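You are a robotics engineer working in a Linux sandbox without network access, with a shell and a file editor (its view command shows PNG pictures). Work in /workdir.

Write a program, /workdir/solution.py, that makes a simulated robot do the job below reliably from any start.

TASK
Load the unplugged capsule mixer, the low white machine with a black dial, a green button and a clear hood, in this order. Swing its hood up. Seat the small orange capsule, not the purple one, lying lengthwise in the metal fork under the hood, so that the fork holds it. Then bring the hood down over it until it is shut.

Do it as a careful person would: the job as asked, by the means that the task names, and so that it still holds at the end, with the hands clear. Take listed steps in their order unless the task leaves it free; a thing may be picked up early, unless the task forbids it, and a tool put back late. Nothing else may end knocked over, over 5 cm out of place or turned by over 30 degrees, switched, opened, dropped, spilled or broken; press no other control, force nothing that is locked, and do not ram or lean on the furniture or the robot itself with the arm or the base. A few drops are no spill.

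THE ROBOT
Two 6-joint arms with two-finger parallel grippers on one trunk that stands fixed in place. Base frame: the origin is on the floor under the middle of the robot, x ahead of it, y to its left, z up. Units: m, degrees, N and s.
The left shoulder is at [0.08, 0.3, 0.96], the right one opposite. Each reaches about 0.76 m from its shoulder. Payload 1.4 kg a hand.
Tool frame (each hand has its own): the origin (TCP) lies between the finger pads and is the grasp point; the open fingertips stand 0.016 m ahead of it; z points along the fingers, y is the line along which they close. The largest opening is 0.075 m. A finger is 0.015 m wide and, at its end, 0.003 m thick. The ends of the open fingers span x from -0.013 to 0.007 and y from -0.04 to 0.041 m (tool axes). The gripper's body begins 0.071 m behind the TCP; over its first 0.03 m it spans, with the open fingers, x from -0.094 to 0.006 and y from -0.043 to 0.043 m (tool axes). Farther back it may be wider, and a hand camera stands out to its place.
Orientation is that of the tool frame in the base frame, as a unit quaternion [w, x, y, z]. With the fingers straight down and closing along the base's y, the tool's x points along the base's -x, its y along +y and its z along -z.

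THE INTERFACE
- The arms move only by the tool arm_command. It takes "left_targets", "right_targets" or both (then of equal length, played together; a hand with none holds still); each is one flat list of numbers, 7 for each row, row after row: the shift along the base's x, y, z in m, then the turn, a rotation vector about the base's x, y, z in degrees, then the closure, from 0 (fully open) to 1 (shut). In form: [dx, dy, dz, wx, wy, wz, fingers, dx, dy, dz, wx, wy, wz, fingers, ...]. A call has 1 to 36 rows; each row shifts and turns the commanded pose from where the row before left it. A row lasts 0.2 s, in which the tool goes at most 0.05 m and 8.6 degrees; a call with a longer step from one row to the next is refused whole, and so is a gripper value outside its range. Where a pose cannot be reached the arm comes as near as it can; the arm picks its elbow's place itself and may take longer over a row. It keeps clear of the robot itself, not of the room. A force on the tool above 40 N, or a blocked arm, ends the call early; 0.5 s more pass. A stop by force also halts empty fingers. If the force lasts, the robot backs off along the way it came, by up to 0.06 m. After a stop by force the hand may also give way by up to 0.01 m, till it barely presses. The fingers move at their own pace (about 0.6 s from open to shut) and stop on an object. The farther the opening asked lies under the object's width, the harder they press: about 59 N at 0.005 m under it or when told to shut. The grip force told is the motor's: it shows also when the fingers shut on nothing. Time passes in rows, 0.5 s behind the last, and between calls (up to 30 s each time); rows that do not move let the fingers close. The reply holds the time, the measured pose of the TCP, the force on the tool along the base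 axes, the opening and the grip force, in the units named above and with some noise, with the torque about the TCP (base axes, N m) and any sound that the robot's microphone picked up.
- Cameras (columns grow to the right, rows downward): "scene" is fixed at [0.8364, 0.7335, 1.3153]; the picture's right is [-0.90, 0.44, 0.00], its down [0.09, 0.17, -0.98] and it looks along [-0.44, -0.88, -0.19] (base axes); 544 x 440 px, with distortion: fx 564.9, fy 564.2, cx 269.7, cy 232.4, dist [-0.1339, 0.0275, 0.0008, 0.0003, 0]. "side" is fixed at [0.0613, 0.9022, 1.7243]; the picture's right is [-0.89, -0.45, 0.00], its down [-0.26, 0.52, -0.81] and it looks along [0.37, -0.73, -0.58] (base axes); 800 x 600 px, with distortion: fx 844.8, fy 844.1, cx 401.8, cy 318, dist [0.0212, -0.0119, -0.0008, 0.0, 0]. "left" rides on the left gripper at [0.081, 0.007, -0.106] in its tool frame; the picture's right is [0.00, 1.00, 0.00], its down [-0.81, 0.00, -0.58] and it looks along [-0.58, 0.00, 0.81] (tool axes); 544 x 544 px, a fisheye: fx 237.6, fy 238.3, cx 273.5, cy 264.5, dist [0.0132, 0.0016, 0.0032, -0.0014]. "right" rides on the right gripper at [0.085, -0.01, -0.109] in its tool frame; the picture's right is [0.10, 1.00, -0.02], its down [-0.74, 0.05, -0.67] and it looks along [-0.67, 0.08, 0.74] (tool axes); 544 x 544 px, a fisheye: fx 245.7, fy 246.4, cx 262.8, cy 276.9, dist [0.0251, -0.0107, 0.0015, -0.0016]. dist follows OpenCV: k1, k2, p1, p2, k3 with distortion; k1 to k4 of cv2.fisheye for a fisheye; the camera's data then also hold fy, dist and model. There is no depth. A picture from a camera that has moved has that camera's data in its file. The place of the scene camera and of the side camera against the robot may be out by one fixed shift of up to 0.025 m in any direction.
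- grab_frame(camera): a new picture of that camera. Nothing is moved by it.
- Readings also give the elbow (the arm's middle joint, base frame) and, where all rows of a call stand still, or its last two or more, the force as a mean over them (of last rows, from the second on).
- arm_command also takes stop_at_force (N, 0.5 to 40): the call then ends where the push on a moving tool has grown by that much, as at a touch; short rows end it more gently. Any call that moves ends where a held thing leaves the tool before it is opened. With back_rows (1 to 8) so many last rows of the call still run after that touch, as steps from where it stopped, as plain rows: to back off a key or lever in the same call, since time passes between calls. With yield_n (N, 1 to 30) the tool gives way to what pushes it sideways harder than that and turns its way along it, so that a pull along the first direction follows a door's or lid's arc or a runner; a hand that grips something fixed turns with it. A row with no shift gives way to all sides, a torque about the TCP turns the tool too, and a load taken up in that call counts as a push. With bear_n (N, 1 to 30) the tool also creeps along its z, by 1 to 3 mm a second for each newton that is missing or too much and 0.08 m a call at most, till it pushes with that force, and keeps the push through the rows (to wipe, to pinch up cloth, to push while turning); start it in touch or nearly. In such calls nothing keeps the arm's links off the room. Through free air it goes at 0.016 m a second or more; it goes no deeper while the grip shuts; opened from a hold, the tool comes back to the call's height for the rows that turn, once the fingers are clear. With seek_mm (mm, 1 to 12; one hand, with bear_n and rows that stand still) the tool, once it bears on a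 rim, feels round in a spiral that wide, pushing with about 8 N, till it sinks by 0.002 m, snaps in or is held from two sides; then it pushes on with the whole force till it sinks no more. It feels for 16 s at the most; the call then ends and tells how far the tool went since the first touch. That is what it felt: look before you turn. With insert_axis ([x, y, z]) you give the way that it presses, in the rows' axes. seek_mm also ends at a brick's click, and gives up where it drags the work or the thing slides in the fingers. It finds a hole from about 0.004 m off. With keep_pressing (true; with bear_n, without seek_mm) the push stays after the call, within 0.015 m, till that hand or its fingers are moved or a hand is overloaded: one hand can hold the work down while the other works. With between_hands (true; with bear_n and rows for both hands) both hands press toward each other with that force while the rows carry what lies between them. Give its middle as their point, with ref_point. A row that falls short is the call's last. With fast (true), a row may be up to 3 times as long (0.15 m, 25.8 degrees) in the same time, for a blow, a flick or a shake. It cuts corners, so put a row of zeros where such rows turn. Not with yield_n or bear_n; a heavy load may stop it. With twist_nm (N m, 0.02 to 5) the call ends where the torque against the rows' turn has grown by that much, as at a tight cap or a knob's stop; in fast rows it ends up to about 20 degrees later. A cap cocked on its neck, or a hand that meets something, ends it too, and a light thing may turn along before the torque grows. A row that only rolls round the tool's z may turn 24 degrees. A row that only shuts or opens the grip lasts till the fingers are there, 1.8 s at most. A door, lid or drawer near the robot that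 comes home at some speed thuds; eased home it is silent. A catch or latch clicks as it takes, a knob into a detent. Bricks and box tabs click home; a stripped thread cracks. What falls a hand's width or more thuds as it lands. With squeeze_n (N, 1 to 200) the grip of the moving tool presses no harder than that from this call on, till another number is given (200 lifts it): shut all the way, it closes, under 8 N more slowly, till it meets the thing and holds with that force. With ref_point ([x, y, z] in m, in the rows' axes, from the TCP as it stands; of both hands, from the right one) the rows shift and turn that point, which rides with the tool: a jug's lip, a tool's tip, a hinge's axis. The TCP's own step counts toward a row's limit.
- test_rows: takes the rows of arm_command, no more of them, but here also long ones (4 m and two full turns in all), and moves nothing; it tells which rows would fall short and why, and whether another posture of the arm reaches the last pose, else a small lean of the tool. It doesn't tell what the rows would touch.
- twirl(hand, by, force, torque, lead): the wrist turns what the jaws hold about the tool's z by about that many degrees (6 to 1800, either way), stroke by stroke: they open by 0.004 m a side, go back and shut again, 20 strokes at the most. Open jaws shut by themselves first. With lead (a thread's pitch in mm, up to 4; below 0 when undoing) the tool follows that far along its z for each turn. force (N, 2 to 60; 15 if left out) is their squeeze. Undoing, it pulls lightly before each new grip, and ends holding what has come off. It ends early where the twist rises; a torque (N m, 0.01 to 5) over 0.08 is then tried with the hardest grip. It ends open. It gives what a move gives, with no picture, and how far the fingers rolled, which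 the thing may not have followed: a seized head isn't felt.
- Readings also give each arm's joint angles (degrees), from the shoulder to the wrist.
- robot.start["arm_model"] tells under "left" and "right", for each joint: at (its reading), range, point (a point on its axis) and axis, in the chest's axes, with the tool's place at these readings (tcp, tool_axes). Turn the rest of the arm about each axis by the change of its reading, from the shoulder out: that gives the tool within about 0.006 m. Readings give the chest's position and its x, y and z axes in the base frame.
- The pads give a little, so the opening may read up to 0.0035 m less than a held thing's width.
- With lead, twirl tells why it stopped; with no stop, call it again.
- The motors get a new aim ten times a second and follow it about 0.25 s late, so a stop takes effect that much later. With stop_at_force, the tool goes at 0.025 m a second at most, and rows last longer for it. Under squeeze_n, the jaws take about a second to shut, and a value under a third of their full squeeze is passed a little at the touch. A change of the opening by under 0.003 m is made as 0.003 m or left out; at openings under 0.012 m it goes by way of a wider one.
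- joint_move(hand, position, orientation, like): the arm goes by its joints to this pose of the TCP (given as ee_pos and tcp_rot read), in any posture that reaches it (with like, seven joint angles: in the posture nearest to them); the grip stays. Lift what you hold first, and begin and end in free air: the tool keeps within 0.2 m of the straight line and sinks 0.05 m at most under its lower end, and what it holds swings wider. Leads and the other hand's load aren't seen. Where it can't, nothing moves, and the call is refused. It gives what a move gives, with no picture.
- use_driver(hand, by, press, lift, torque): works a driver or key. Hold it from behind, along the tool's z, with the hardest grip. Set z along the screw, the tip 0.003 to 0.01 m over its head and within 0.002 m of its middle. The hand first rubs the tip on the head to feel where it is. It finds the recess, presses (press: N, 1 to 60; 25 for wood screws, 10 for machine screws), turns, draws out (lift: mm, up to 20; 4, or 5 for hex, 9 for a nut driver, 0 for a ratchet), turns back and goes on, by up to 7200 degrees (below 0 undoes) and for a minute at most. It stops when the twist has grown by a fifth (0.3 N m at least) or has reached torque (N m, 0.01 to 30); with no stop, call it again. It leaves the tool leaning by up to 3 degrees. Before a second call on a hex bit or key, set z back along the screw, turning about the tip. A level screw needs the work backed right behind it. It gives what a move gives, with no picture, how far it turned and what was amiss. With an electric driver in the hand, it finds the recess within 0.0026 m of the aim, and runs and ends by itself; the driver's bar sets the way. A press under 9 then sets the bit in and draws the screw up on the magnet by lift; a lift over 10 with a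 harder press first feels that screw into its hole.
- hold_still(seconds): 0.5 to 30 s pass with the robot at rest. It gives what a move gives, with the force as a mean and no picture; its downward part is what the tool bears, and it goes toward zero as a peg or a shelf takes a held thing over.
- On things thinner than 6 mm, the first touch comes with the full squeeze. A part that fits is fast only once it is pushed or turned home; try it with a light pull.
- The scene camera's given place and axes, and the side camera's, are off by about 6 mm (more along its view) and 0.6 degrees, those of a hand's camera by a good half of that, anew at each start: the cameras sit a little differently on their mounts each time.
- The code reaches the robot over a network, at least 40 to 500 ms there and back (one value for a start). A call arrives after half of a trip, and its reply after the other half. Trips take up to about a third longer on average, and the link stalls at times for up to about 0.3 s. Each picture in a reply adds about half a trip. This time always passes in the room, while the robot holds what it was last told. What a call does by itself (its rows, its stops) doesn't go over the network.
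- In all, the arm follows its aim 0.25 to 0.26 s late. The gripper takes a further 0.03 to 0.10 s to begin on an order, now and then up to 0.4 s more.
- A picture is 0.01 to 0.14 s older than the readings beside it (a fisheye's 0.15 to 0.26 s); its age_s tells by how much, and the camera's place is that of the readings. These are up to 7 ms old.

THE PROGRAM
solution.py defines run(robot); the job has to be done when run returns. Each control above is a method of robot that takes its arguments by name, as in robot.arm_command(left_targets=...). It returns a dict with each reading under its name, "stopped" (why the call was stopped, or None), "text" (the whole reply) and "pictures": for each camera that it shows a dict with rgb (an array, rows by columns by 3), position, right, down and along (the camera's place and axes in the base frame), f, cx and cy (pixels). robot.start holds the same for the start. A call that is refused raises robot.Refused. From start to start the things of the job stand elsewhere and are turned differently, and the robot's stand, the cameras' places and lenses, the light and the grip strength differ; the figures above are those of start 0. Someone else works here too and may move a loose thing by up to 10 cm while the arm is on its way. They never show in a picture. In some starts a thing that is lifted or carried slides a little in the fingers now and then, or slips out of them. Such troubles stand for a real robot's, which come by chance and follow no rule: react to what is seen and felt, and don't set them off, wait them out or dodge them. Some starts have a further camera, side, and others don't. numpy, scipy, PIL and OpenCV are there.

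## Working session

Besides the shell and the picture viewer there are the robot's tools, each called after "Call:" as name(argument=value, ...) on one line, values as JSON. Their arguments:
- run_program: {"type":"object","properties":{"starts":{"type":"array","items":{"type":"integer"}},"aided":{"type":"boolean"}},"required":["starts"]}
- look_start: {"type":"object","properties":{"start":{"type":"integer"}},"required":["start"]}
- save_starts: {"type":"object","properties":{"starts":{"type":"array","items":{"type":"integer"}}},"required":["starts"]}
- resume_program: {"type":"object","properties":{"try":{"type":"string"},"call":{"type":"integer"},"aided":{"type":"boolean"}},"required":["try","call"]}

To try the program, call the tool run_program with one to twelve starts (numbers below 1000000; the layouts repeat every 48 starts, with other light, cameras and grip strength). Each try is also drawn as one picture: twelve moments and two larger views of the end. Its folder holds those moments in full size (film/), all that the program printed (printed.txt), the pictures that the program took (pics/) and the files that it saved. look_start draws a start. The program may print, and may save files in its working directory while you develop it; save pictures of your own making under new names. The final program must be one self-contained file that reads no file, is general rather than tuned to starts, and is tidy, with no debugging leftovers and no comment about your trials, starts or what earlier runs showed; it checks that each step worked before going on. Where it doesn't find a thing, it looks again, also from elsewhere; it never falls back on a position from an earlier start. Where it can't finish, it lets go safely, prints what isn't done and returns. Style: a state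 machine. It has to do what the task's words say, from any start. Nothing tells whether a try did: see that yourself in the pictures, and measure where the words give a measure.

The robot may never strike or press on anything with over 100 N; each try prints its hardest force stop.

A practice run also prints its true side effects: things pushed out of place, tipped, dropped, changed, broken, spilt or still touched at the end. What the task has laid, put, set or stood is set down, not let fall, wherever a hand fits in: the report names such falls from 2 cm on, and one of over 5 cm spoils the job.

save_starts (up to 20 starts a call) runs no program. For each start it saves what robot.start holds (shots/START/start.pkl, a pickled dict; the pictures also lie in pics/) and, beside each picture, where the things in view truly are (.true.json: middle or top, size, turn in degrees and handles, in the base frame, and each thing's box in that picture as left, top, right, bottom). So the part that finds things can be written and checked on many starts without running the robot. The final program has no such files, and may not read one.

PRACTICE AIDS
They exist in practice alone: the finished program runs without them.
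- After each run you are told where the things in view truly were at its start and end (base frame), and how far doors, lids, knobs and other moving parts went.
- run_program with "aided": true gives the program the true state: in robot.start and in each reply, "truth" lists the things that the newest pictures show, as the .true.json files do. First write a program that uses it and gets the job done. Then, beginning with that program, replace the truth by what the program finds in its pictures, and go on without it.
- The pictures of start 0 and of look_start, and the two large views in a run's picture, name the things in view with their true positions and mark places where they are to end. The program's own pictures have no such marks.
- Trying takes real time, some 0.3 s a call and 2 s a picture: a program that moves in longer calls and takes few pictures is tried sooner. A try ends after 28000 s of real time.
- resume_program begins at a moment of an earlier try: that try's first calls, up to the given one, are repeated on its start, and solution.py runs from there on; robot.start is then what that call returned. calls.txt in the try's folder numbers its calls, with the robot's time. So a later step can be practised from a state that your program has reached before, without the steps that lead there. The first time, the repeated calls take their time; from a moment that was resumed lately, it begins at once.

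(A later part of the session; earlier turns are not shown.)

```bash
cd /workdir && wc -l src/*.py && cat src/10_geometry.py src/20_shapes.py src/30_picture.py src/40_arm.py
```

```text
   97 src/10_geometry.py
   50 src/20_shapes.py
  145 src/30_picture.py
  135 src/40_arm.py
  171 src/50_belief.py
  183 src/60_sight.py
  133 src/70_hand.py
   67 src/75_plan.py
  270 src/80_job.py
 1251 total
import itertools
from collections import namedtuple

import cv2
import numpy as np
from scipy.spatial.transform import Rotation

MM = 0.001
HANDS = ("left", "right")
UP = np.array([0.0, 0.0, 1.0])


class Trouble(Exception):
    """A step did not work out."""


# ---------------------------------------------------------------- geometry

def turn(vector):
    return cv2.Rodrigues(np.asarray(vector, float))[0]


def turn_vector(matrix):
    return Rotation.from_matrix(matrix).as_rotvec()


def unit(v):
    return v / (np.linalg.norm(v, axis=-1, keepdims=True) + 1e-15)


def wrap(degrees, period=360.0):
    return (degrees + period / 2) % period - period / 2


def heading(v):
    return np.degrees(np.arctan2(v[1], v[0]))


class Pose:
    """A rigid placement: pose(points) maps points, pose @ other chains."""

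    def __init__(self, p=(0, 0, 0), R=None):
        self.p = np.array(p, float)
        self.R = np.eye(3) if R is None else R

    def __call__(self, points):
        return np.asarray(points, float) @ self.R.T + self.p

    def __matmul__(self, other):
        return Pose(self(other.p), self.R @ other.R)

    def inverse(self):
        return Pose(-self.p @ self.R, self.R.T)

    def shifted(self, by):
        return Pose(self.p + by, self.R)

    def toward(self, other, share):
        spin = turn(share * turn_vector(other.R @ self.R.T))
        return Pose(self.p + share * (other.p - self.p), spin @ self.R)

    def gap(self, other):
        """Distance in m and angle in degrees to another pose."""
        angle = np.linalg.norm(turn_vector(other.R @ self.R.T))
        return np.linalg.norm(other.p - self.p), np.degrees(angle)


def tool_axes(azimuth, tilt, lean=0.0, roll=0.0):
    """Fingers tilted from straight down toward the azimuth, then leant sideways."""
    a, t, s, r = np.radians([azimuth, tilt, lean, roll])
    down = np.diag([-1.0, 1.0, -1.0])
    return turn([0, 0, a]) @ turn([s, 0, 0]) @ turn([0, -t, 0]) @ down @ turn([0, 0, r])


def putting(point, place, axes):
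    """The tool pose with these axes that brings a point of the tool to a place."""
    return Pose(np.asarray(place) - axes @ point, axes)


def box(xs, ys, zs, radius=0.0):
    """Corner points (m) of a box given in mm, its edges rounded by the radius."""
    corners = np.array(list(itertools.product(xs, ys, zs)), float)
    if radius:
        outward = np.sign(corners - corners.mean(0))[:, None]
        fan = unit(np.array(list(itertools.product((0.0, 1.0), repeat=3))[1:]))
        corners = (corners[:, None] + radius * outward * (fan - 1)).reshape(-1, 3)
    return corners * MM


def cylinder(first, second, radius):
    """Rim points (m) of a cylinder given in mm that lies along a coordinate axis."""
    angle = np.arange(24) * np.pi / 12
    ring = radius * np.c_[0 * angle, np.cos(angle), np.sin(angle)]
    ring = np.roll(ring, np.abs(np.subtract(first, second)).argmax(), axis=1)
    return np.r_[ring + first, ring + second] * MM


# ---------------------------------------------------------------- shapes
# A part is a convex shape. Its outline is sought where the colour mix (weights of
# red, green and blue) falls outward by at least the contrast, every few pixels.
Part = namedtuple("Part", "body points mix contrast spacing")
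DARK = (-0.33, -0.33, -0.33)
ORANGE = (1.0, -0.2, -0.8)

# Mixer and shut hood: origin on the counter under the fork, x to the back, z up.
# Capsule: origin in its middle, x toward the plunger.
PARTS = {
    "tab": Part("hood", box((-82.5, -60.5), (-29.1, 29.1), (136.5, 143.1), 1.6), (-1.2, 0.4, 0.4), 0.06, 2.5),
    "shell": Part("hood", box((-60.5, 68), (-74.2, 74.2), (96.8, 148.6)), (-1, 0.5, 0.5), 0.012, 6),
    "button": Part("mixer", cylinder((-107.6, -60, 46), (-103.7, -60, 46), 10.8), (-0.8, 0.8, -0.5), 0.05, 2),
    "dial": Part("mixer", cylinder((-121.9, 52, 46), (-103.7, 52, 46), 9.7), DARK, 0.06, 2.5),
    "panel": Part("mixer", box((-103.7, -102.7), (-83.5, 83.5), (16.5, 78.5)), DARK, 0.03, 6),
    "screen": Part("mixer", box((-103.7, -103.6), (-33.1, 16.9), (36.6, 58.5)), (-0.2, 1, -0.8), 0.012, 5),
    "fork": Part("mixer", box((-12.5, 12.5), (-22.3, 22.3), (104, 115), 1), DARK, 0.04, 2),
    "barrel": Part("capsule", cylinder((-16.5, 0, 0), (8, 0, 0), 6.2), ORANGE, 0.05, 1.5),
    "flange": Part("capsule", box((7.5, 10.5), (-7, 7), (-7, 7), 1), ORANGE, 0.05, 1.5),
}
# Shapes within which a part's outline does not show; the fork's foot blends with its shadow.
COVERS = {"barrel": [PARTS["flange"].points], "flange": [PARTS["barrel"].points],
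          "fork": [box((-16, -6), (-26, 26), (98, 108))]}
FRONT = ("button", "dial", "panel", "screen")
HOOD = ("tab", "shell")
CAPSULE = ("barrel", "flange")

HINGE = np.array([73, 0, 99]) * MM
HOUSING = box((-103, 100), (-105, 105), (-30, 100))
HOUSING_TOP = 100 * MM
FORK_FLOOR = 107 * MM
FORK_RIM = 115 * MM
TAB_HOLD = np.array([-76, 0, 140]) * MM
CAPSULE_LENGTH = 33 * MM
CAPSULE_RADIUS = 7 * MM

# The gripper, in its tool frame.
FULL_OPENING = 75 * MM
FINGERTIP = np.array([3, 0, 18]) * MM
FINGERTIP_HALF_THICKNESS = 1.25 * MM
TAB_PINCH = np.array([-2, 0, 8]) * MM
CAPSULE_PINCH = np.array([1, 0, 12.5]) * MM


def hood_pose(angle):
    """The hood in the mixer's frame, swung up by this angle (radians)."""
    swing = turn([0, angle, 0])
    return Pose(HINGE - swing @ HINGE, swing)


# ---------------------------------------------------------------- pictures

Blob = namedtuple("Blob", "middle area")
# Points of a body, each of which belongs on the line through a pixel across a normal.
Marks = namedtuple("Marks", "body points pixels normals")


def point_marks(body, points, pixels):
    """Marks that tie points to pixels in both directions."""
    normals = np.tile(np.eye(2), (len(points), 1))
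    return Marks(body, np.repeat(points, 2, axis=0), np.repeat(pixels, 2, axis=0), normals)


def sample(image, pixels, outside=0):
    """Interpolates an image at a two-dimensional array of pixel positions."""
    return cv2.remap(image, np.float32(pixels), None, cv2.INTER_LINEAR, borderValue=outside)


def blobs(mask, least):
    """Connected patches of a mask, the largest first."""
    _, _, stats, middles = cv2.connectedComponentsWithStats(np.uint8(mask))
    found = [Blob(m, s[4]) for m, s in zip(middles[1:], stats[1:]) if s[4] >= least]
    return sorted(found, key=lambda blob: -blob.area)


def camera_pose(data):
    axes = np.array([data["right"], data["down"], data["along"]], float).T
    return Pose(data["position"], Rotation.from_matrix(axes).as_matrix())


class Picture:
    """A white-balanced picture of a hand's fisheye camera."""

    def __init__(self, data, hand, joints, opening):
        self.hand, self.joints, self.opening = hand, joints, opening
        self.focal = np.array([data["f"], data["fy"]])
        self.centre = np.array([data["cx"], data["cy"]])
        self.distortion = np.r_[np.asarray(data["dist"])[::-1], 1.0]
        raw = cv2.GaussianBlur(np.float32(data["rgb"]), (0, 0), 0.6)
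        level = raw.mean(2)
        self.rgb = raw / np.median(raw[level >= np.percentile(level, 60)], axis=0)
        self.hidden = self.robot_mask()

    def robot_mask(self):
        """Large black areas: the grippers and the rim round the lens."""
        black = np.uint8((self.rgb.mean(2) < 0.42) & (np.ptp(self.rgb, axis=2) < 0.12))
        thick = cv2.morphologyEx(black, cv2.MORPH_OPEN, np.ones((7, 7)))
        _, labels, stats, _ = cv2.connectedComponentsWithStats(thick)
        mask = thick * (stats[labels, 4] > 2500)
        for _ in range(8):
            mask = cv2.dilate(mask, np.ones((3, 3))) * black
        return np.float32(cv2.dilate(mask, np.ones((5, 5))))

    def colour(self, name):
        r, g, b = self.rgb.transpose(2, 0, 1)
        if name == "teal":
            return ((g + b) / 2 > 1.7 * r + 0.05) & (b > 0.8 * g) & (g > 0.65 * b)
        if name == "green":
            return g > 1.25 * np.maximum(r, b) + 0.03
        if name == "orange":
            return (r > 1.3 * g + 0.02) & (g > 1.2 * b + 0.01) & (r > 0.22)
        return self.rgb.max(2) < 0.38

    def project(self, points):
        """Pixels of points in the camera's frame."""
        side = np.hypot(points[..., 0], points[..., 1]) + 1e-12
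        angle = np.arctan2(side, points[..., 2])
        bent = angle * np.polyval(self.distortion, np.minimum(angle, 1.4) ** 2)
        return points[..., :2] * (bent / side)[..., None] * self.focal + self.centre

    def ray(self, pixels):
        flat = (np.asarray(pixels, float) - self.centre) / self.focal
        angle = bent = np.linalg.norm(flat, axis=-1, keepdims=True)
        for _ in range(8):
            angle = bent / np.polyval(self.distortion, np.minimum(angle, 1.4) ** 2)
        return np.concatenate([unit(flat) * np.sin(angle), np.cos(angle)], axis=-1)

    def shows(self, pixels):
        return sample(self.hidden, pixels[None], 1)[0] < 0.1

    def outline(self, points, pose, spacing):
        """Points, pixels and outward normals along the outline of a convex shape."""
        seen = pose(points)
        ahead = unit(seen.mean(0))
        across = unit(np.cross([0, 1, 0], ahead))
        depth = np.maximum(seen @ ahead, 5 * MM)
        flat = np.c_[seen @ across, seen @ np.cross(ahead, across)] / depth[:, None]
        first = cv2.convexHull(np.float32(1000 * flat), returnPoints=False).ravel()
        second = np.roll(first, -1)
        corners = self.project(seen)
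        lengths = np.linalg.norm(corners[second] - corners[first], axis=1) + 1e-9
        ends = np.cumsum(lengths)
        count = max(4, int(ends[-1] / spacing))
        along = (np.arange(count) + 0.5) * ends[-1] / count
        side = np.searchsorted(ends, along)
        span = points[second[side]] - points[first[side]]
        spots = points[second[side]] - ((ends[side] - along) / lengths[side])[:, None] * span
        pixels = self.project(pose(spots))
        tangents = unit(self.project(pose(spots + 1e-3 * span)) - pixels)
        return spots, pixels, np.c_[tangents[:, 1], -tangents[:, 0]]

    def edges(self, part, pose, reach, covers=()):
        """Marks on the edges within reach (pixels) of a part's expected outline,
        and how many were sought. Covers are outlines that hide it."""
        spots, pixels, normals = self.outline(part.points, pose, part.spacing)
        sought = self.shows(pixels)
        for cover in covers:
            sought &= [cv2.pointPolygonTest(np.float32(cover), tuple(p), True) < -0.3 for p in pixels]
        steps = np.arange(-reach - 1.5, reach + 1.6, 0.5)
        lines = pixels[:, None] + steps[:, None] * normals[:, None]
        level = sample(self.rgb, lines) @ np.float32(part.mix)
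        fall = level[:, :-4] - level[:, 4:]
        fall[sample(self.hidden, lines[:, 2:-2], 1) > 0.1] = np.nan
        before, here, after, steps = fall[:, :-2], fall[:, 1:-1], fall[:, 2:], steps[3:-3]
        score = np.where((here >= before) & (here > after), here, 0) * np.exp(-0.5 * (steps / reach) ** 2)
        rows = np.flatnonzero(sought & (score.max(1) > part.contrast))
        best = rows, score.argmax(1)[rows]
        bend = np.minimum(before[best] - 2 * here[best] + after[best], -1e-9)
        offsets = steps[best[1]] + 0.25 * (before[best] - after[best]) / bend
        found = pixels[rows] + offsets[:, None] * normals[rows]
        return Marks(part.body, spots[rows], found, normals[rows]), int(sought.sum())

    def fingertip(self, pixel, direction, reach=16):
        """The end of the black finger that points in this direction near this pixel."""
        normal = np.array([-direction[1], direction[0]])
        along = np.arange(-reach - 12, reach, 0.25)
        across = np.arange(-reach - 8, reach + 8, 0.25)
        patch = sample(self.rgb.max(2), pixel + along[:, None, None] * direction + across[:, None] * normal)
        limit = np.percentile(patch[:40], 4) + 0.12
        for _ in range(2):
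            count, labels, stats, _ = cv2.connectedComponentsWithStats(np.uint8(patch < limit))
            rooted = [k for k in range(1, count) if stats[k, 1] == 0]
            finger = labels == max(rooted, key=lambda k: stats[k, 4], default=-1)
            widths = finger.sum(1) / 4
            end = max(np.flatnonzero(widths >= 1.5), default=0)
            if not 40 < end < len(along) - 12:
                return None
            middle = np.nonzero(finger[end - 12:end - 3])[1].mean()
            behind = np.percentile(patch[end - 20:end + 16, max(0, int(middle) - 28):int(middle) + 28], 60)
            limit = (behind + np.median(patch[end - 40:end - 12][finger[end - 40:end - 12]])) / 2
        if behind - limit < 0.1 or not (5 < widths[end - 12] < 9.5 and 8 < widths[end - 40] < 17.5):
            return None
        return pixel + along[end] * direction + (across[0] + middle / 4) * normal


# ---------------------------------------------------------------- arms

class Chain:
    """Kinematics of an arm as its motors read it."""
    USED = [0, 1, 3, 4, 5, 6]
    ELBOW_LEAST = np.radians(25)

    def __init__(self, start, hand):
        model = start["arm_model"][hand]
        chest = Pose(start["chest position"], np.array(start["chest axes"]).T)
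        self.rest = np.radians(model["at"])[self.USED]
        self.low, self.high = (np.radians(model["range"])[self.USED] + np.radians([4, -4])).T
        self.low[2] = self.ELBOW_LEAST
        self.points = chest(np.array(model["point"])[self.USED])
        self.axes = unit(np.array(model["axis"])[self.USED]) @ chest.R.T
        self.tool = chest @ Pose(model["tcp"], Rotation.from_matrix(np.array(model["tool_axes"]).T).as_matrix())

    def links(self, joints):
        """The tool's pose, and a point and the direction of each joint's axis."""
        moved, points, axes = Pose(), [], []
        for point, axis, angle in zip(self.points, self.axes, joints - self.rest):
            points.append(moved(point))
            axes.append(moved.R @ axis)
            spin = turn(axis * angle)
            moved = moved @ Pose(point - spin @ point, spin)
        return moved @ self.tool, np.array(points), np.array(axes)

    def forward(self, joints):
        return self.links(joints)[0]

    def jacobian(self, joints):
        tool, points, axes = self.links(joints)
        return np.r_[np.cross(axes, tool.p - points).T, axes.T]

    def solve(self, target, joints, forward=None, limited=True):
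        """Joint angles near these that bring the tool to the target, and the miss in m."""
        weights = np.array([1, 1, 1, 0.2, 0.2, 0.2])
        miss = np.inf
        for _ in range(40):
            tool = (forward or self.forward)(joints)
            error = weights * np.r_[target.p - tool.p, turn_vector(target.R @ tool.R.T)]
            before, miss = miss, np.linalg.norm(error)
            if miss < 2e-5 or abs(before - miss) < 1e-3 * miss:
                break
            slope = weights[:, None] * self.jacobian(joints)
            step = np.linalg.solve(slope.T @ slope + 2e-5 * np.eye(6), slope.T @ error)
            joints = joints + step * min(1, 0.4 / np.abs(step).max())
            if limited:
                joints = np.clip(joints, self.low, self.high)
        return joints, miss


class Arm:
    """Drives an arm through joint angles, leading each soft joint by its friction, sag and load."""
    FRICTION = np.radians([0.22, 0.62, 0.15, 0.33, 0.22, 0.3])
    STIFFNESS = np.array([80, 80, 80, 10, 10, 10])

    def __init__(self, robot, hand):
        self.robot, self.hand = robot, hand
        self.chain = Chain(robot.start, hand)
        self.base = self.chain.points[0]
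        self.read(robot.start)
        self.mount = self.pose.inverse() @ camera_pose(robot.start["pictures"][hand])
        self.aim = self.pose
        self.aimed_opening = FULL_OPENING
        self.sag = np.zeros(6)
        self.sense = np.zeros(6)

    def read(self, reply):
        w, x, y, z = reply[self.hand + "_tcp_rot"]
        self.pose = Pose(reply[self.hand + "_ee_pos"], Rotation.from_quat([x, y, z, w]).as_matrix())
        rough = np.radians(reply[self.hand + "_joint angles"])[Chain.USED]
        self.joints = self.chain.solve(self.pose, rough, limited=False)[0]
        self.opening = reply[self.hand + "_grip_width"]
        self.force = np.array(reply[self.hand + "_wrist_force"])
        self.clicked = "click" in reply["text"]

    def send(self, poses, **options):
        """Commands the poses in turn, a row or more for each. Tells whether all rows were played."""
        closure = float(np.clip(1 - self.aimed_opening / FULL_OPENING, 0, 1))
        rows = []
        for pose in poses:
            distance, angle = self.aim.gap(pose)
            count = int(max(distance / 0.045, angle / 8)) + 1
            spin = np.degrees(turn_vector(pose.R @ self.aim.R.T))
            rows += [np.r_[(pose.p - self.aim.p) / count, spin / count, closure]] * count
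            self.aim = pose
        for first in range(0, len(rows), 36):
            targets = np.ravel(rows[first:first + 36]).tolist()
            reply = self.robot.arm_command(**{self.hand + "_targets": targets}, **options)
            self.read(reply)
            if reply["stopped"] or "out of reach" in reply["text"]:
                self.aim = self.pose
                return False
        return True

    def joint_path(self, stops):
        """Rows of joint angles through these stops."""
        path = []
        for start, end in zip([self.joints] + stops, stops):
            rough = [self.chain.forward(joints) for joints in np.linspace(start, end, 7)]
            distance, angle = 6 * np.max([a.gap(b) for a, b in zip(rough, rough[1:])], axis=0)
            count = int(max(distance / 0.025, angle / 5.5, np.abs(end - start).max() / 0.12)) + 1
            path += list(np.linspace(start, end, count + 1)[1:])
        return path

    def follow(self, path, push=None, **options):
        """Plays joint angles row by row, the tool pushing with this force (N, base axes).
        A move without a push goes through free air and teaches the sag."""
        poses = []
        for before, joints in zip([self.joints] + path, path):
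            moving = np.abs(joints - before) > np.radians(0.03)
            self.sense = np.where(moving, np.sign(joints - before), self.sense)
            give = 0 if push is None else push @ self.chain.jacobian(joints)[:3] / self.STIFFNESS
            poses.append(self.chain.forward(joints + self.sag + self.sense * self.FRICTION + give))
        played = self.send(poses + poses[-1:], **options)
        missing = path[-1] - self.joints
        if played and push is None and np.abs(missing).max() < np.radians(1.3):
            self.sag = np.clip(self.sag + 0.4 * missing, -0.015, 0.015)
        return played

    def grip(self, opening, **options):
        """Moves the fingers alone and returns the opening that they reach."""
        if opening != self.aimed_opening:
            self.aimed_opening = opening
            self.send([self.aim] * 2, **options)
        return self.opening

    def picture(self):
        data = self.robot.grab_frame(camera=self.hand)["pictures"][self.hand]
        tool = camera_pose(data) @ self.mount.inverse()
        self.joints = self.chain.solve(tool, self.joints, limited=False)[0]
        return Picture(data, self.hand, self.joints, self.opening)
```

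```bash
cd /workdir && cat src/50_belief.py src/60_sight.py
```

```text
# ---------------------------------------------------------------- belief

Fit = namedtuple("Fit", "state covariance matched sought")


def share(fit, names):
    """How much of the visible outlines of these parts a fit explains."""
    return sum(fit.matched.get(n, 0) for n in names) / max(1, sum(fit.sought.get(n, 0) for n in names))


class Belief:
    """A Kalman filter over where the things are and how each arm's readings are off."""
    # The mixer has a place and a yaw. The capsule has a place, yaw, pitch and roll:
    # in the tool's frame while it is held, else in the room with heights from the counter.
    MIXER, HOOD_ANGLE, CAPSULE = np.arange(4), np.array([4]), np.arange(5, 11)
    ARM = {"left": np.arange(11, 35), "right": np.arange(35, 59)}
    # An arm's errors: joint play, joint offsets, bending under its weight,
    # shift of the whole arm, turn and shift of the camera on its bracket.
    PLAY = np.radians([0.12, 0.12, 0.15, 0.3, 0.3, 0.35])
    ARM_SPREAD = np.r_[PLAY, np.radians([0.7, 0.7, 0.8, 3, 1.5, 3]), [0.03] * 3,
                       [5 * MM] * 3, np.radians([0.45] * 3), [3 * MM] * 3]

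    def __init__(self, arms):
        self.arms = arms
        self.holder = None
        self.state = np.zeros(59)
        self.covariance = np.diag(np.r_[np.ones(11), self.ARM_SPREAD, self.ARM_SPREAD] ** 2)
        self.seen_at = {hand: arm.joints for hand, arm in arms.items()}
        self.rest_slope = {hand: arm.chain.jacobian(arm.chain.rest) for hand, arm in arms.items()}

    @property
    def mixer(self):
        return self.body("mixer", self.state)

    @property
    def capsule(self):
        return self.body("capsule", self.state)

    @property
    def hood_angle(self):
        return np.degrees(self.state[4])

    def body(self, name, state):
        if name == "capsule":
            capsule = Pose(state[5:8], Rotation.from_euler("ZYX", state[8:11]).as_matrix())
            return self.tool(self.holder, state=state) @ capsule if self.holder else capsule.shifted(UP * state[2])
        mixer = Pose(state[:3], turn([0, 0, state[3]]))
        return mixer @ hood_pose(state[4]) if name == "hood" else mixer

    def tool(self, hand, joints=None, state=None):
        """Where the tool truly is at these joint readings."""
        chain, rest = self.arms[hand].chain, self.rest_slope[hand]
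        joints = self.arms[hand].joints if joints is None else joints
        errors = (self.state if state is None else state)[self.ARM[hand]]
        bending = np.r_[0, errors[12:15], 0, 0] * (chain.jacobian(joints)[2] - rest[2])
        tool = chain.forward(joints + errors[:6] + errors[6:12] + bending)
        return tool.shifted(errors[15:18] - rest[:3] @ errors[6:12])

    def mount(self, hand, state=None):
        errors = (self.state if state is None else state)[self.ARM[hand]]
        return self.arms[hand].mount @ Pose(errors[21:24], turn(errors[18:21]))

    def camera(self, picture, state=None):
        return self.tool(picture.hand, picture.joints, state) @ self.mount(picture.hand, state)

    def joints_for(self, hand, pose, near=None):
        """Joint readings at which the tool truly has this pose, or None."""
        chain = self.arms[hand].chain
        joints, miss = chain.solve(pose, chain.rest if near is None else near, lambda q: self.tool(hand, q))
        return joints if miss < 0.5 * MM else None

    def forget(self, where, spread, values=None):
        self.covariance[where, :] = self.covariance[:, where] = 0
        self.covariance[where, where] = np.square(spread)
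        if values is not None:
            self.state[where] = values

    def loosen(self, where, spread):
        self.covariance[where, where] += np.square(spread)

    def lay_capsule(self, place, yaw, level, spread):
        """The capsule lies on a top at this height over the counter, its place known to within the spread."""
        self.holder = None
        self.forget(self.CAPSULE, [spread, spread, 0.3 * MM, min(0.5, 30 * spread), 0.01, 0.01],
                    [place[0], place[1], level + CAPSULE_RADIUS, np.radians(yaw), 0, 0])

    def take_capsule(self, hand):
        """Shutting fingers have centred the capsule and turned it square to their pads."""
        held = self.tool(hand).inverse() @ self.capsule
        axis = held.R[:, 0]
        squared = unit(axis * ([0, 1, 0] if abs(axis[1]) > 0.7 else [1, 0, 1]))
        angles = Rotation.from_matrix(turn(np.cross(axis, squared)) @ held.R).as_euler("ZYX")
        self.holder = hand
        self.forget(self.CAPSULE, [MM, 0.5 * MM, MM, 0.03, 0.03, 0.1], np.r_[held.p * [1, 0, 1], angles])

    def accept(self, fit):
        self.state, self.covariance = fit.state.copy(), fit.covariance.copy()

    def arrive(self, picture):
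        """The joints' play is partly new after each move; the fingertips locate the camera."""
        hand, play = picture.hand, self.ARM[picture.hand][:6]
        kept = 0.93 * np.exp(-np.linalg.norm(picture.joints - self.seen_at[hand]) / 0.7)
        self.seen_at[hand] = picture.joints
        self.state[play] *= kept
        self.covariance[play, :] *= kept
        self.covariance[:, play] *= kept
        self.loosen(play, self.PLAY * np.sqrt(1 - kept ** 2))
        if picture.opening < 0.6 * FULL_OPENING:
            return
        marks = []
        for side in (-1, 1):
            tip = FINGERTIP + [0, side * (picture.opening / 2 + FINGERTIP_HALF_THICKNESS), 0]
            root = tip + np.array([0, side * 2.5, -16]) * MM
            expected, behind = picture.project(self.mount(hand).inverse()([tip, root]))
            found = picture.fingertip(expected, unit(expected - behind))
            if found is not None:
                marks += [point_marks("tool", [tip], [found])] * 4
        if marks:
            state = self.adjust(picture, marks, self.state, 4)[0]
            self.state, self.covariance = self.adjust(picture, marks, state, 1)

    def in_view(self, picture, state):
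        """Each body's pose in the camera's frame."""
        to_camera = self.camera(picture, state).inverse()
        poses = {name: to_camera @ self.body(name, state) for name in ("mixer", "hood", "capsule")}
        return dict(poses, tool=self.mount(picture.hand, state).inverse())

    def misses(self, picture, marks, state):
        poses = self.in_view(picture, state)
        return np.concatenate([((picture.project(poses[m.body](m.points)) - m.pixels) * m.normals).sum(1)
                               for m in marks])

    def adjust(self, picture, marks, state, noise):
        """State and covariance that best agree with the belief and with marks this noisy (pixels)."""
        misses = self.misses(picture, marks, state)
        slope = np.zeros((len(misses), len(state)))
        for k in np.r_[:11, self.ARM[picture.hand]]:
            nudged = state.copy()
            nudged[k] += 1e-6
            slope[:, k] = (self.misses(picture, marks, nudged) - misses) / 1e-6
        known = np.linalg.inv(self.covariance)
        for _ in range(4):
            weighted = slope.T / (noise ** 2 + (misses / 0.7) ** 2)
            information = known + weighted @ slope
            state = state - np.linalg.solve(information, weighted @ misses + known @ (state - self.state))
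            misses = self.misses(picture, marks, state)
        covariance = np.linalg.inv(information)
        return state, (covariance + covariance.T) / 2

    def fit(self, picture, names, reaches, state=None):
        """Draws the outlines of these parts onto the picture's edges, from coarse to fine."""
        state = self.state if state is None else state
        covariance, found = self.covariance, {}
        for reach in reaches:
            found = find_edges(picture, names, self.in_view(picture, state), reach)
            state, covariance = self.adjust(picture, [marks for marks, _ in found.values()], state, reach / 2.5)
        matched = {name: int((np.abs(self.misses(picture, [marks], state)) < 1.2).sum())
                   for name, (marks, _) in found.items()}
        return Fit(state, covariance, matched, {name: sought for name, (_, sought) in found.items()})


def find_edges(picture, names, poses, reach):
    """Marks and the number sought for each part, given the bodies' poses in the camera's frame."""
    found = {}
    for name in names:
        part = PARTS[name]
        covers = [picture.outline(points, poses[part.body], 2)[1] for points in COVERS.get(name, ())]
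        found[name] = picture.edges(part, poses[part.body], reach, covers)
    return found


# ---------------------------------------------------------------- finding things

class Sight:
    """Finds the mixer and the capsule in pictures and keeps the belief up to date."""

    def __init__(self, belief):
        self.belief = belief
        self.knows_mixer = False

    def mixer_parts(self, picture, state):
        """The mixer's parts that face this camera."""
        eye = self.belief.in_view(picture, state)["mixer"].inverse().p
        names = HOOD
        if unit(PARTS["panel"].points.mean(0) - eye)[0] > 0.2:
            names += FRONT
        if state[4] > np.radians(45) and eye[2] > FORK_FLOOR:
            names += ("fork",)
        return names

    def fit_mixer(self, picture, state):
        return self.belief.fit(picture, self.mixer_parts(picture, state), (6, 4, 2.5, 2.5), state)

    @staticmethod
    def whole(fit):
        """Whether a fit explains the tab, the button and the dial."""
        return all(fit.sought.get(n, 0) >= 10 and share(fit, [n]) > 0.55 for n in ("tab", "button", "dial"))

    def track_mixer(self, picture):
        """Refines the belief by what shows of a mixer that is where it is expected."""
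        fit = self.fit_mixer(picture, self.belief.state)
        bold = [share(fit, [n]) > 0.55 for n in ("tab", "button", "dial", "fork") if fit.sought.get(n, 0) >= 10]
        good = sum(bold) >= max(1, len(bold) - 1) and share(fit, fit.sought) > 0.45 and sum(fit.matched.values()) > 40
        if good:
            self.belief.accept(fit)
        return good

    def tab_angle(self, picture):
        """The hood's angle (radians) that puts its tab on the most teal."""
        mixer = self.belief.in_view(picture, self.belief.state)["mixer"]
        angles = np.radians(np.arange(0, 101))
        probes = PARTS["tab"].points.mean(0) + np.outer([-20, 0, 20, -42, 42], [0, MM, 0])
        pixels = picture.project(np.array([mixer(hood_pose(angle)(probes)) for angle in angles]))
        score = sample(cv2.GaussianBlur(np.float32(picture.colour("teal")), (0, 0), 5), pixels) @ [1, 1, 1, -1, -1]
        return angles[score.argmax()] if score.max() > 0.2 else self.belief.state[4]

    def mixer_guesses(self, picture, angle):
        """Mixer poses (camera frame) that put a tab and a dial beside a green patch, best first."""
        to_camera = self.belief.camera(picture).R.T
        teal, black = (cv2.GaussianBlur(np.float32(mask), (0, 0), 1.5) for mask in
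                       (picture.colour("teal"), picture.colour("black") * (1 - picture.hidden)))
        button, dial = PARTS["button"].points.mean(0), PARTS["dial"].points.mean(0)
        tab = hood_pose(angle)(PARTS["tab"].points.mean(0))
        probes = np.r_[tab + np.outer([-22, 0, 22, -42, 42], [0, MM, 0]),
                       dial + np.outer([0, -24, 24], [0, 0, MM])] - button
        guesses = []
        for blob in blobs(picture.colour("green"), 12)[:8]:
            ray = picture.ray(blob.middle)
            facing_range = picture.focal[0] * 10.8 * MM * np.sqrt(np.pi / blob.area)
            places = facing_range * np.geomspace(0.45, 1.3, 40)[:, None] * ray
            turns = np.array([turn(ray * roll) @ to_camera @ turn([0, 0, yaw])
                              for yaw in np.radians(heading(ray @ to_camera) + np.arange(-78, 79, 3))
                              for roll in np.radians([-6, -3, 0, 3, 6])])
            pixels = picture.project((probes @ turns.transpose(0, 2, 1))[:, None] + places[:, None])
            pixels = pixels.reshape(-1, len(probes), 2)
            score = (np.maximum(sample(teal, pixels[:, :5]) @ [1, 1, 1, -1, -1], 0) / 3
                     * np.maximum(sample(black, pixels[:, 5:]) @ [1, -0.5, -0.5], 0))
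            which, where = divmod(score.argmax(), len(places))
            if score.max() > 0.15:
                guesses.append((score.max(), Pose(places[where] - turns[which] @ button, turns[which])))
        return [pose for _, pose in sorted(guesses, key=lambda guess: -guess[0])]

    def search_mixer(self, picture, angle, anywhere):
        """Searches the whole picture for the mixer with its hood at about this angle."""
        belief = self.belief
        before = Fit(belief.state.copy(), belief.covariance.copy(), {}, {})
        tab = hood_pose(angle)(PARTS["tab"].points.mean(0) + np.outer([-22, 22], [0, MM, 0]))
        keys = np.r_[tab, [PARTS["button"].points.mean(0), PARTS["dial"].points.mean(0)]]
        for guess in self.mixer_guesses(picture, angle):
            belief.forget(belief.HOOD_ANGLE, 0.1, angle)
            if anywhere:
                placed = belief.camera(picture) @ guess
                belief.forget(belief.MIXER, [0.1, 0.1, 0.1, 0.5], [*placed.p, np.radians(heading(placed.R[:, 0]))])
            marks, state = [point_marks("mixer", keys, picture.project(guess(keys)))] * 4, belief.state
            for noise in (20, 4):
                state = belief.adjust(picture, marks, state, noise)[0]
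            fit = self.fit_mixer(picture, belief.fit(picture, ("tab", "button", "dial"), (7, 4), state).state)
            if self.whole(fit):
                belief.accept(fit)
                self.knows_mixer = True
                return True
            belief.accept(before)
        return False

    def find_mixer(self, picture):
        """Finds the mixer and measures its hood's angle, first where the mixer is expected."""
        belief = self.belief
        if self.knows_mixer:
            before = Fit(belief.state.copy(), belief.covariance.copy(), {}, {})
            belief.forget(belief.HOOD_ANGLE, 0.1, self.tab_angle(picture))
            fit = self.fit_mixer(picture, belief.state)
            belief.accept(fit if self.whole(fit) else before)
            if self.whole(fit) or self.search_mixer(picture, belief.state[4], anywhere=False):
                return True
        angles = [belief.state[4], *np.radians(np.arange(0, 101, 12.5))]
        return any(self.search_mixer(picture, angle, anywhere=True) for angle in angles)

    def capsule_spots(self, picture):
        """Places and levels of orange patches of the capsule's size, on the mixer or on the counter."""
        camera, mixer, spots = self.belief.camera(picture), self.belief.mixer, []
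        for blob in blobs(picture.colour("orange"), 15)[:8]:
            ray = camera.R @ picture.ray(blob.middle)
            for level, half_sizes in ((FORK_RIM, (0.016, 0.026)), (HOUSING_TOP, (0.1, 0.1)), (0, (2, 2))):
                distance = (mixer.p[2] + level + CAPSULE_RADIUS - camera.p[2]) / min(ray[2], -1e-3)
                place = camera.p + distance * ray
                size = np.sqrt(blob.area) * distance / picture.focal[0]
                if (np.abs(mixer.inverse()(place)[:2]) < half_sizes).all():
                    if distance < 0.7 and 10 * MM < size < 26 * MM:
                        spots.append((place, level))
                    break
        return spots

    def track_capsule(self, picture):
        """Refines the belief by a capsule that is about where it is expected."""
        fit = self.belief.fit(picture, CAPSULE, (9, 5, 2.5, 2.5))
        shift, angle = self.belief.capsule.gap(self.belief.body("capsule", fit.state))
        overlap = capsule_overlap(picture, self.belief.in_view(picture, fit.state)["capsule"])
        good = overlap > 0.68 and share(fit, CAPSULE) > 0.55 and shift < 12 * MM and angle < 25
        if good:
            self.belief.accept(fit)
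        return good

    def find_capsule(self, picture):
        """Searches the whole picture for the lying capsule."""
        belief, fits = self.belief, []
        before = Fit(belief.state.copy(), belief.covariance.copy(), {}, {})
        to_camera = belief.camera(picture).inverse()
        yaws = np.arange(0, 360, 10)
        for spot, level in self.capsule_spots(picture):
            poses = [Pose(spot, turn([0, 0, yaw])) @ Pose([3 * MM, 0, 0]) for yaw in np.radians(yaws)]
            scores = np.array([capsule_overlap(picture, to_camera @ pose) for pose in poses])
            peaks = np.flatnonzero((scores >= np.roll(scores, 1)) & (scores > np.roll(scores, -1)) & (scores > 0.5))
            for k in sorted(peaks, key=lambda k: -scores[k])[:4]:
                belief.lay_capsule(poses[k].p, yaws[k], level, 0.05)
                fit = belief.fit(picture, CAPSULE, (3, 2.5, 2.5))
                fits.append((capsule_overlap(picture, belief.in_view(picture, fit.state)["capsule"]), fit))
        overlap, fit = max(fits, key=lambda pair: pair[0], default=(0, None))
        good = overlap > 0.72 and share(fit, CAPSULE) > 0.6
        belief.accept(fit if good else before)
        return good

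    def clutter(self, picture):
        """Places (x, y) on the counter that other coloured or dark things cover."""
        rgb = cv2.GaussianBlur(picture.rgb, (0, 0), 1)
        mask = np.uint8((np.ptp(rgb, axis=2) > 0.3 * rgb.max(2) + 0.03) | (rgb.max(2) < 0.35))
        mixer = self.belief.in_view(picture, self.belief.state)["mixer"]
        for shape in (box((-125, 104), (-109, 109), (-3, 104)), hood_pose(self.belief.state[4])(PARTS["shell"].points)):
            cv2.fillPoly(mask, [np.int32(picture.outline(shape, mixer, 8)[1])], 0)
        excused = cv2.dilate(np.maximum(picture.hidden, picture.colour("orange")), np.ones((9, 9)))
        camera = self.belief.camera(picture)
        rays = picture.ray(np.argwhere((mask > 0) & (excused == 0))[:, ::-1]) @ camera.R.T
        rays = rays[rays[:, 2] < -0.2]
        places = camera.p + rays * (self.belief.mixer.p[2] + CAPSULE_RADIUS - camera.p[2]) / rays[:, 2:]
        places = places[self.belief.mixer.inverse()(places)[:, 0] > -0.17]
        return np.unique(np.round(places[:, :2] / (5 * MM)), axis=0) * 5 * MM


def capsule_overlap(picture, pose):
    """How well (0 to 1) a capsule at this pose in the camera's frame covers the orange around it."""
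    outlines = [picture.outline(PARTS[name].points, pose, 1)[1] for name in CAPSULE]
    low = np.floor(np.vstack(outlines).min(0)) - 6
    width, height = np.minimum(np.ceil(np.vstack(outlines).max(0)) + 7 - low, 200).astype(int)
    drawn = np.zeros((4 * height, 4 * width), np.float32)
    for outline in outlines:
        cv2.fillPoly(drawn, [np.int32(np.round((outline - low) * 4 + 1.5))], 1)
    drawn = cv2.GaussianBlur(cv2.resize(drawn, (width, height), interpolation=cv2.INTER_AREA), (0, 0), 0.9)
    grid = low + np.dstack(np.meshgrid(np.arange(width), np.arange(height)))
    orange = sample(picture.rgb, grid) @ np.float32(ORANGE)
    orange -= np.median(np.r_[orange[0], orange[-1], orange[:, 0], orange[:, -1]]) + 0.03
    orange = np.clip(orange / max(0.75 * np.percentile(orange, 95), 0.1), 0, 1)
    visible = sample(picture.hidden, grid, 1) < 0.1
    return np.minimum(drawn, orange)[visible].sum() / (np.maximum(drawn, orange)[visible].sum() + 1)
```

```bash
cd /workdir && cat src/70_hand.py src/75_plan.py
```

```text
# ---------------------------------------------------------------- moving among the things

def gripper_points(opening, camera):
    """Points on the fingers, the gripper's body, the wrist and the camera (tool frame)."""
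    half = opening / 2 / MM
    sections = [((-8, 7), 3, 16), ((-10, 7), 5, 8), ((-13, 7), 8, 0), ((-22, 7), 13, -15),
                ((-38, -15, 7), 18, -30), ((-60, -25, 7), 23, -45), ((-94, -44, 7), 26, -60)]
    points = [box(xs, (-half - thick, -half, half, half + thick), (z,)) for xs, thick, z in sections]
    points.append(box((-94, -44, 6), (-43, 0, 43), (-71, -100)))
    points.append(box((-80, -44, -10), (-33, 33), (-140, -180, -220)))
    points.append(camera + box((-6, 16), (-12, 12), (-18, 6)))
    return np.vstack(points)


def box_distance(points, shape, radius=0.0):
    """Signed distances of points from the rounded bounding box of a shape."""
    over = np.maximum(shape.min(0) + radius - points, points - shape.max(0) + radius)
    return np.linalg.norm(np.maximum(over, 0), axis=1) + np.minimum(over.max(1), 0) - radius


class Hand:
    """Moves a tool to true poses, as far as the belief knows them."""
    # Ways out of a pose: so far up, and so far back along the fingers.
    RETREATS = ((0.05, 0), (0.12, 0), (0.11, 0.04), (0, 0.06), (0, 0.14))

    def __init__(self, arm, belief):
        self.arm, self.belief, self.name = arm, belief, arm.hand

    @property
    def pose(self):
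        return self.belief.tool(self.name)

    def bearing(self, place):
        return heading(place - self.arm.base)

    def distance(self, place):
        return np.linalg.norm((place - self.arm.base)[:2])

    def reaches(self, *poses, spare=6 * MM):
        """Whether the tool gets to these poses with some reach to spare."""
        farther = [pose.shifted(spare * unit((pose.p - self.arm.base) * [1, 1, 0])) for pose in poses]
        return all(self.belief.joints_for(self.name, pose) is not None for pose in farther)

    def perch(self, azimuth, tilt=40.0):
        """A drawn-in pose well above the work, facing this azimuth."""
        return Pose(self.arm.base + turn(UP * np.radians(azimuth)) @ [0.32, 0, 0.19], tool_axes(azimuth, tilt))

    def points(self, pose, opening=None):
        return pose(gripper_points(self.arm.opening if opening is None else opening, self.arm.mount.p))

    def clearance(self, pose, opening=None):
        """Distance from the mixer and the counter."""
        points = self.belief.mixer.inverse()(self.points(pose, opening))
        on_hood = hood_pose(self.belief.state[4]).inverse()(points)
        return min(points[:, 2].min(), box_distance(points, HOUSING, 10 * MM).min(),
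                   *(box_distance(points, PARTS[name].points).min() for name in ("dial", "button", "fork")),
                   *(box_distance(on_hood, PARTS[name].points).min() for name in HOOD))

    def picture(self):
        picture = self.arm.picture()
        self.belief.arrive(picture)
        return picture

    def path_through(self, poses, pace):
        """Joint angles row by row along straight lines through the poses, pace m a row."""
        path, joints = [], self.arm.joints
        for start, end in zip([self.pose] + poses, poses):
            distance, angle = start.gap(end)
            count = int(max(distance / pace, angle / 6)) + 1
            for k in range(count):
                joints = self.belief.joints_for(self.name, start.toward(end, (k + 1) / count), joints)
                if joints is None:
                    raise Trouble(f"the {self.name} arm does not reach")
                path.append(joints)
        return path

    def play(self, path, push=None):
        if not self.arm.follow(path, push):
            raise Trouble(f"the {self.name} hand was stopped")

    def glide(self, *poses, pace=8 * MM, push=None):
        self.play(self.path_through(list(poses), pace), push)

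    def miss(self, pose):
        """How far the fingertips are from their place at this pose."""
        return self.pose(FINGERTIP) - pose(FINGERTIP)

    def settle(self, pose, across=1.2 * MM, height=2.5 * MM):
        """Goes straight to a pose in free air and works off what is missing."""
        for _ in range(4):
            self.glide(pose, pace=6 * MM)
            miss = self.miss(pose)
            if np.linalg.norm(miss) > 14 * MM:
                raise Trouble(f"something holds the {self.name} hand back")
            if np.linalg.norm(miss[:2]) < across and abs(miss[2]) < height:
                return

    def retreats(self, pose):
        """Lists of joint angles that lead away from a pose."""
        raised = [pose.shifted(UP * lift - pose.R[:, 2] * back) for lift, back in self.RETREATS]
        stops = [self.belief.joints_for(self.name, stop) for stop in raised]
        ways = [[]] + [[joints] for joints in stops if joints is not None]
        perch = self.belief.joints_for(self.name, self.perch(self.bearing(pose.p)))
        return ways + [way + [perch] for way in ways if perch is not None]

    def travel(self, pose):
        """Goes to a pose by the joints, on the shortest route that keeps clear of the things."""
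        def length(route):
            places = [self.arm.chain.forward(joints).p for joints in [self.arm.joints] + route]
            return np.linalg.norm(np.diff(places, axis=0), axis=1).sum() + 0.03 * len(route)

        start, goal = self.pose, self.belief.joints_for(self.name, pose)
        if goal is None:
            raise Trouble(f"the {self.name} arm does not reach")
        ends = [(end.p, self.clearance(end) - 2 * MM) for end in (start, pose)]

        def clear(joints):
            tool = self.belief.tool(self.name, joints)
            needed = min(20 * MM, *(room + 0.15 * np.linalg.norm(tool.p - place) for place, room in ends))
            return self.clearance(tool) > needed

        routes = itertools.product(self.retreats(start), self.retreats(pose))
        for route in sorted((out + back[::-1] + [goal] for out, back in routes), key=length):
            path = self.arm.joint_path(route)
            if all(map(clear, path)):
                return self.play(path)
        raise Trouble(f"the {self.name} hand has no clear way")

    def park(self):
        if self.pose.gap(self.perch(0))[0] > 0.03:
            self.travel(self.perch(0))


# ---------------------------------------------------------------- grasps

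class Grasp:
    """A way for a hand to take the lying capsule: the fingers' azimuth against its axis, and their tilt."""
    ENDS, SIDES = (90, -90), (0, 180, 20, -20, 160, -160)
    TILTS = (20, 28, 35, 40, 44, 47, 50)

    def __init__(self, hand, capsule, skew, tilt):
        self.hand, self.skew, self.tilt = hand, skew, tilt
        self.azimuth = heading(capsule.R[:, 0]) + skew
        self.by_ends = skew in self.ENDS
        self.width = CAPSULE_LENGTH if self.by_ends else 2 * CAPSULE_RADIUS
        self.opening = 50 * MM if self.by_ends else 36 * MM

    def pose(self, capsule, lift=0.0):
        """The tool's pose on the capsule, or so far over it and a little drawn in."""
        azimuth = self.azimuth + wrap(heading(capsule.R[:, 0]) + self.skew - self.azimuth, 180)
        inward = unit((self.hand.arm.base - capsule.p) * [1, 1, 0])
        return putting(CAPSULE_PINCH, capsule.p + lift * (UP + 0.4 * inward), tool_axes(azimuth, self.tilt))

    def cost(self, capsule, clutter):
        """Grows with an awkward wrist, skew fingers and other things near the hand."""
        points = self.hand.points(self.pose(capsule), self.opening)
        room = distance_to(clutter, points[points[:, 2] < capsule.p[2] + 22 * MM])
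        return ((wrap(self.azimuth - self.hand.bearing(capsule.p)) / 45) ** 2 + ((self.tilt - 37) / 10) ** 2
                + abs(wrap(self.skew, 90)) / 12 + max(0, 15 * MM - room) / (2 * MM))

    def works(self, capsule):
        return (abs(wrap(self.azimuth - self.hand.bearing(capsule.p))) < 100
                and self.hand.reaches(self.pose(capsule), self.pose(capsule, 0.05))
                and all(self.hand.clearance(self.pose(capsule, lift), self.opening) > 4 * MM for lift in (7 * MM, 0.05)))


def distance_to(clutter, points):
    return np.linalg.norm(np.reshape(points, (-1, 1, 3))[..., :2] - clutter, axis=2).min(initial=1.0)


def best_grasp(hands, capsule, skews, clutter, dearest=np.inf):
    grasps = [Grasp(hand, capsule, skew, tilt) for hand in hands for skew in skews for tilt in Grasp.TILTS
              if hand.distance(capsule.p) < 0.72]
    costed = sorted(((grasp.cost(capsule, clutter), grasp) for grasp in grasps), key=lambda pair: pair[0])
    return next((grasp for cost, grasp in costed if cost < dearest and grasp.works(capsule)), None)


def relay_pose(grasp, taker, belief, clutter):
    """Where the tool lays the held capsule on the counter so that the taker gets it by its ends."""
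    hand = grasp.hand
    held = hand.pose.inverse() @ belief.capsule
    spots = [(x, y) for y in (-0.18, -0.22, -0.15, -0.26, -0.3) for x in (-0.09, -0.06, -0.12)]
    spots += [(-0.135, y) for y in (-0.12, -0.09, -0.02)] + [(-0.09, 0.18)]
    for x, y in spots:
        place = belief.mixer([x, y, CAPSULE_RADIUS])
        if distance_to(clutter, place) < 0.05 or max(hand.distance(place), taker.distance(place)) > 0.65:
            continue
        easy = hand.bearing(place)
        askew = wrap(taker.bearing(place) + (0 if grasp.by_ends else 90) - easy, 180)
        for azimuth in easy + askew * np.array([0.5, 0.25, 0.75, 0, 1]):
            axes = tool_axes(azimuth, grasp.tilt)
            pose = putting(held.p, place, axes)
            laid = Pose(place, turn(UP * np.radians(heading(axes @ held.R[:, 0]))))
            if (hand.reaches(pose, pose.shifted(0.04 * UP))
                    and hand.clearance(pose.shifted(14 * MM * UP), grasp.opening) > 10 * MM
                    and best_grasp([taker], laid, Grasp.ENDS, clutter, 2.0)):
                return pose
    raise Trouble("there is no free place to lay the capsule")
```

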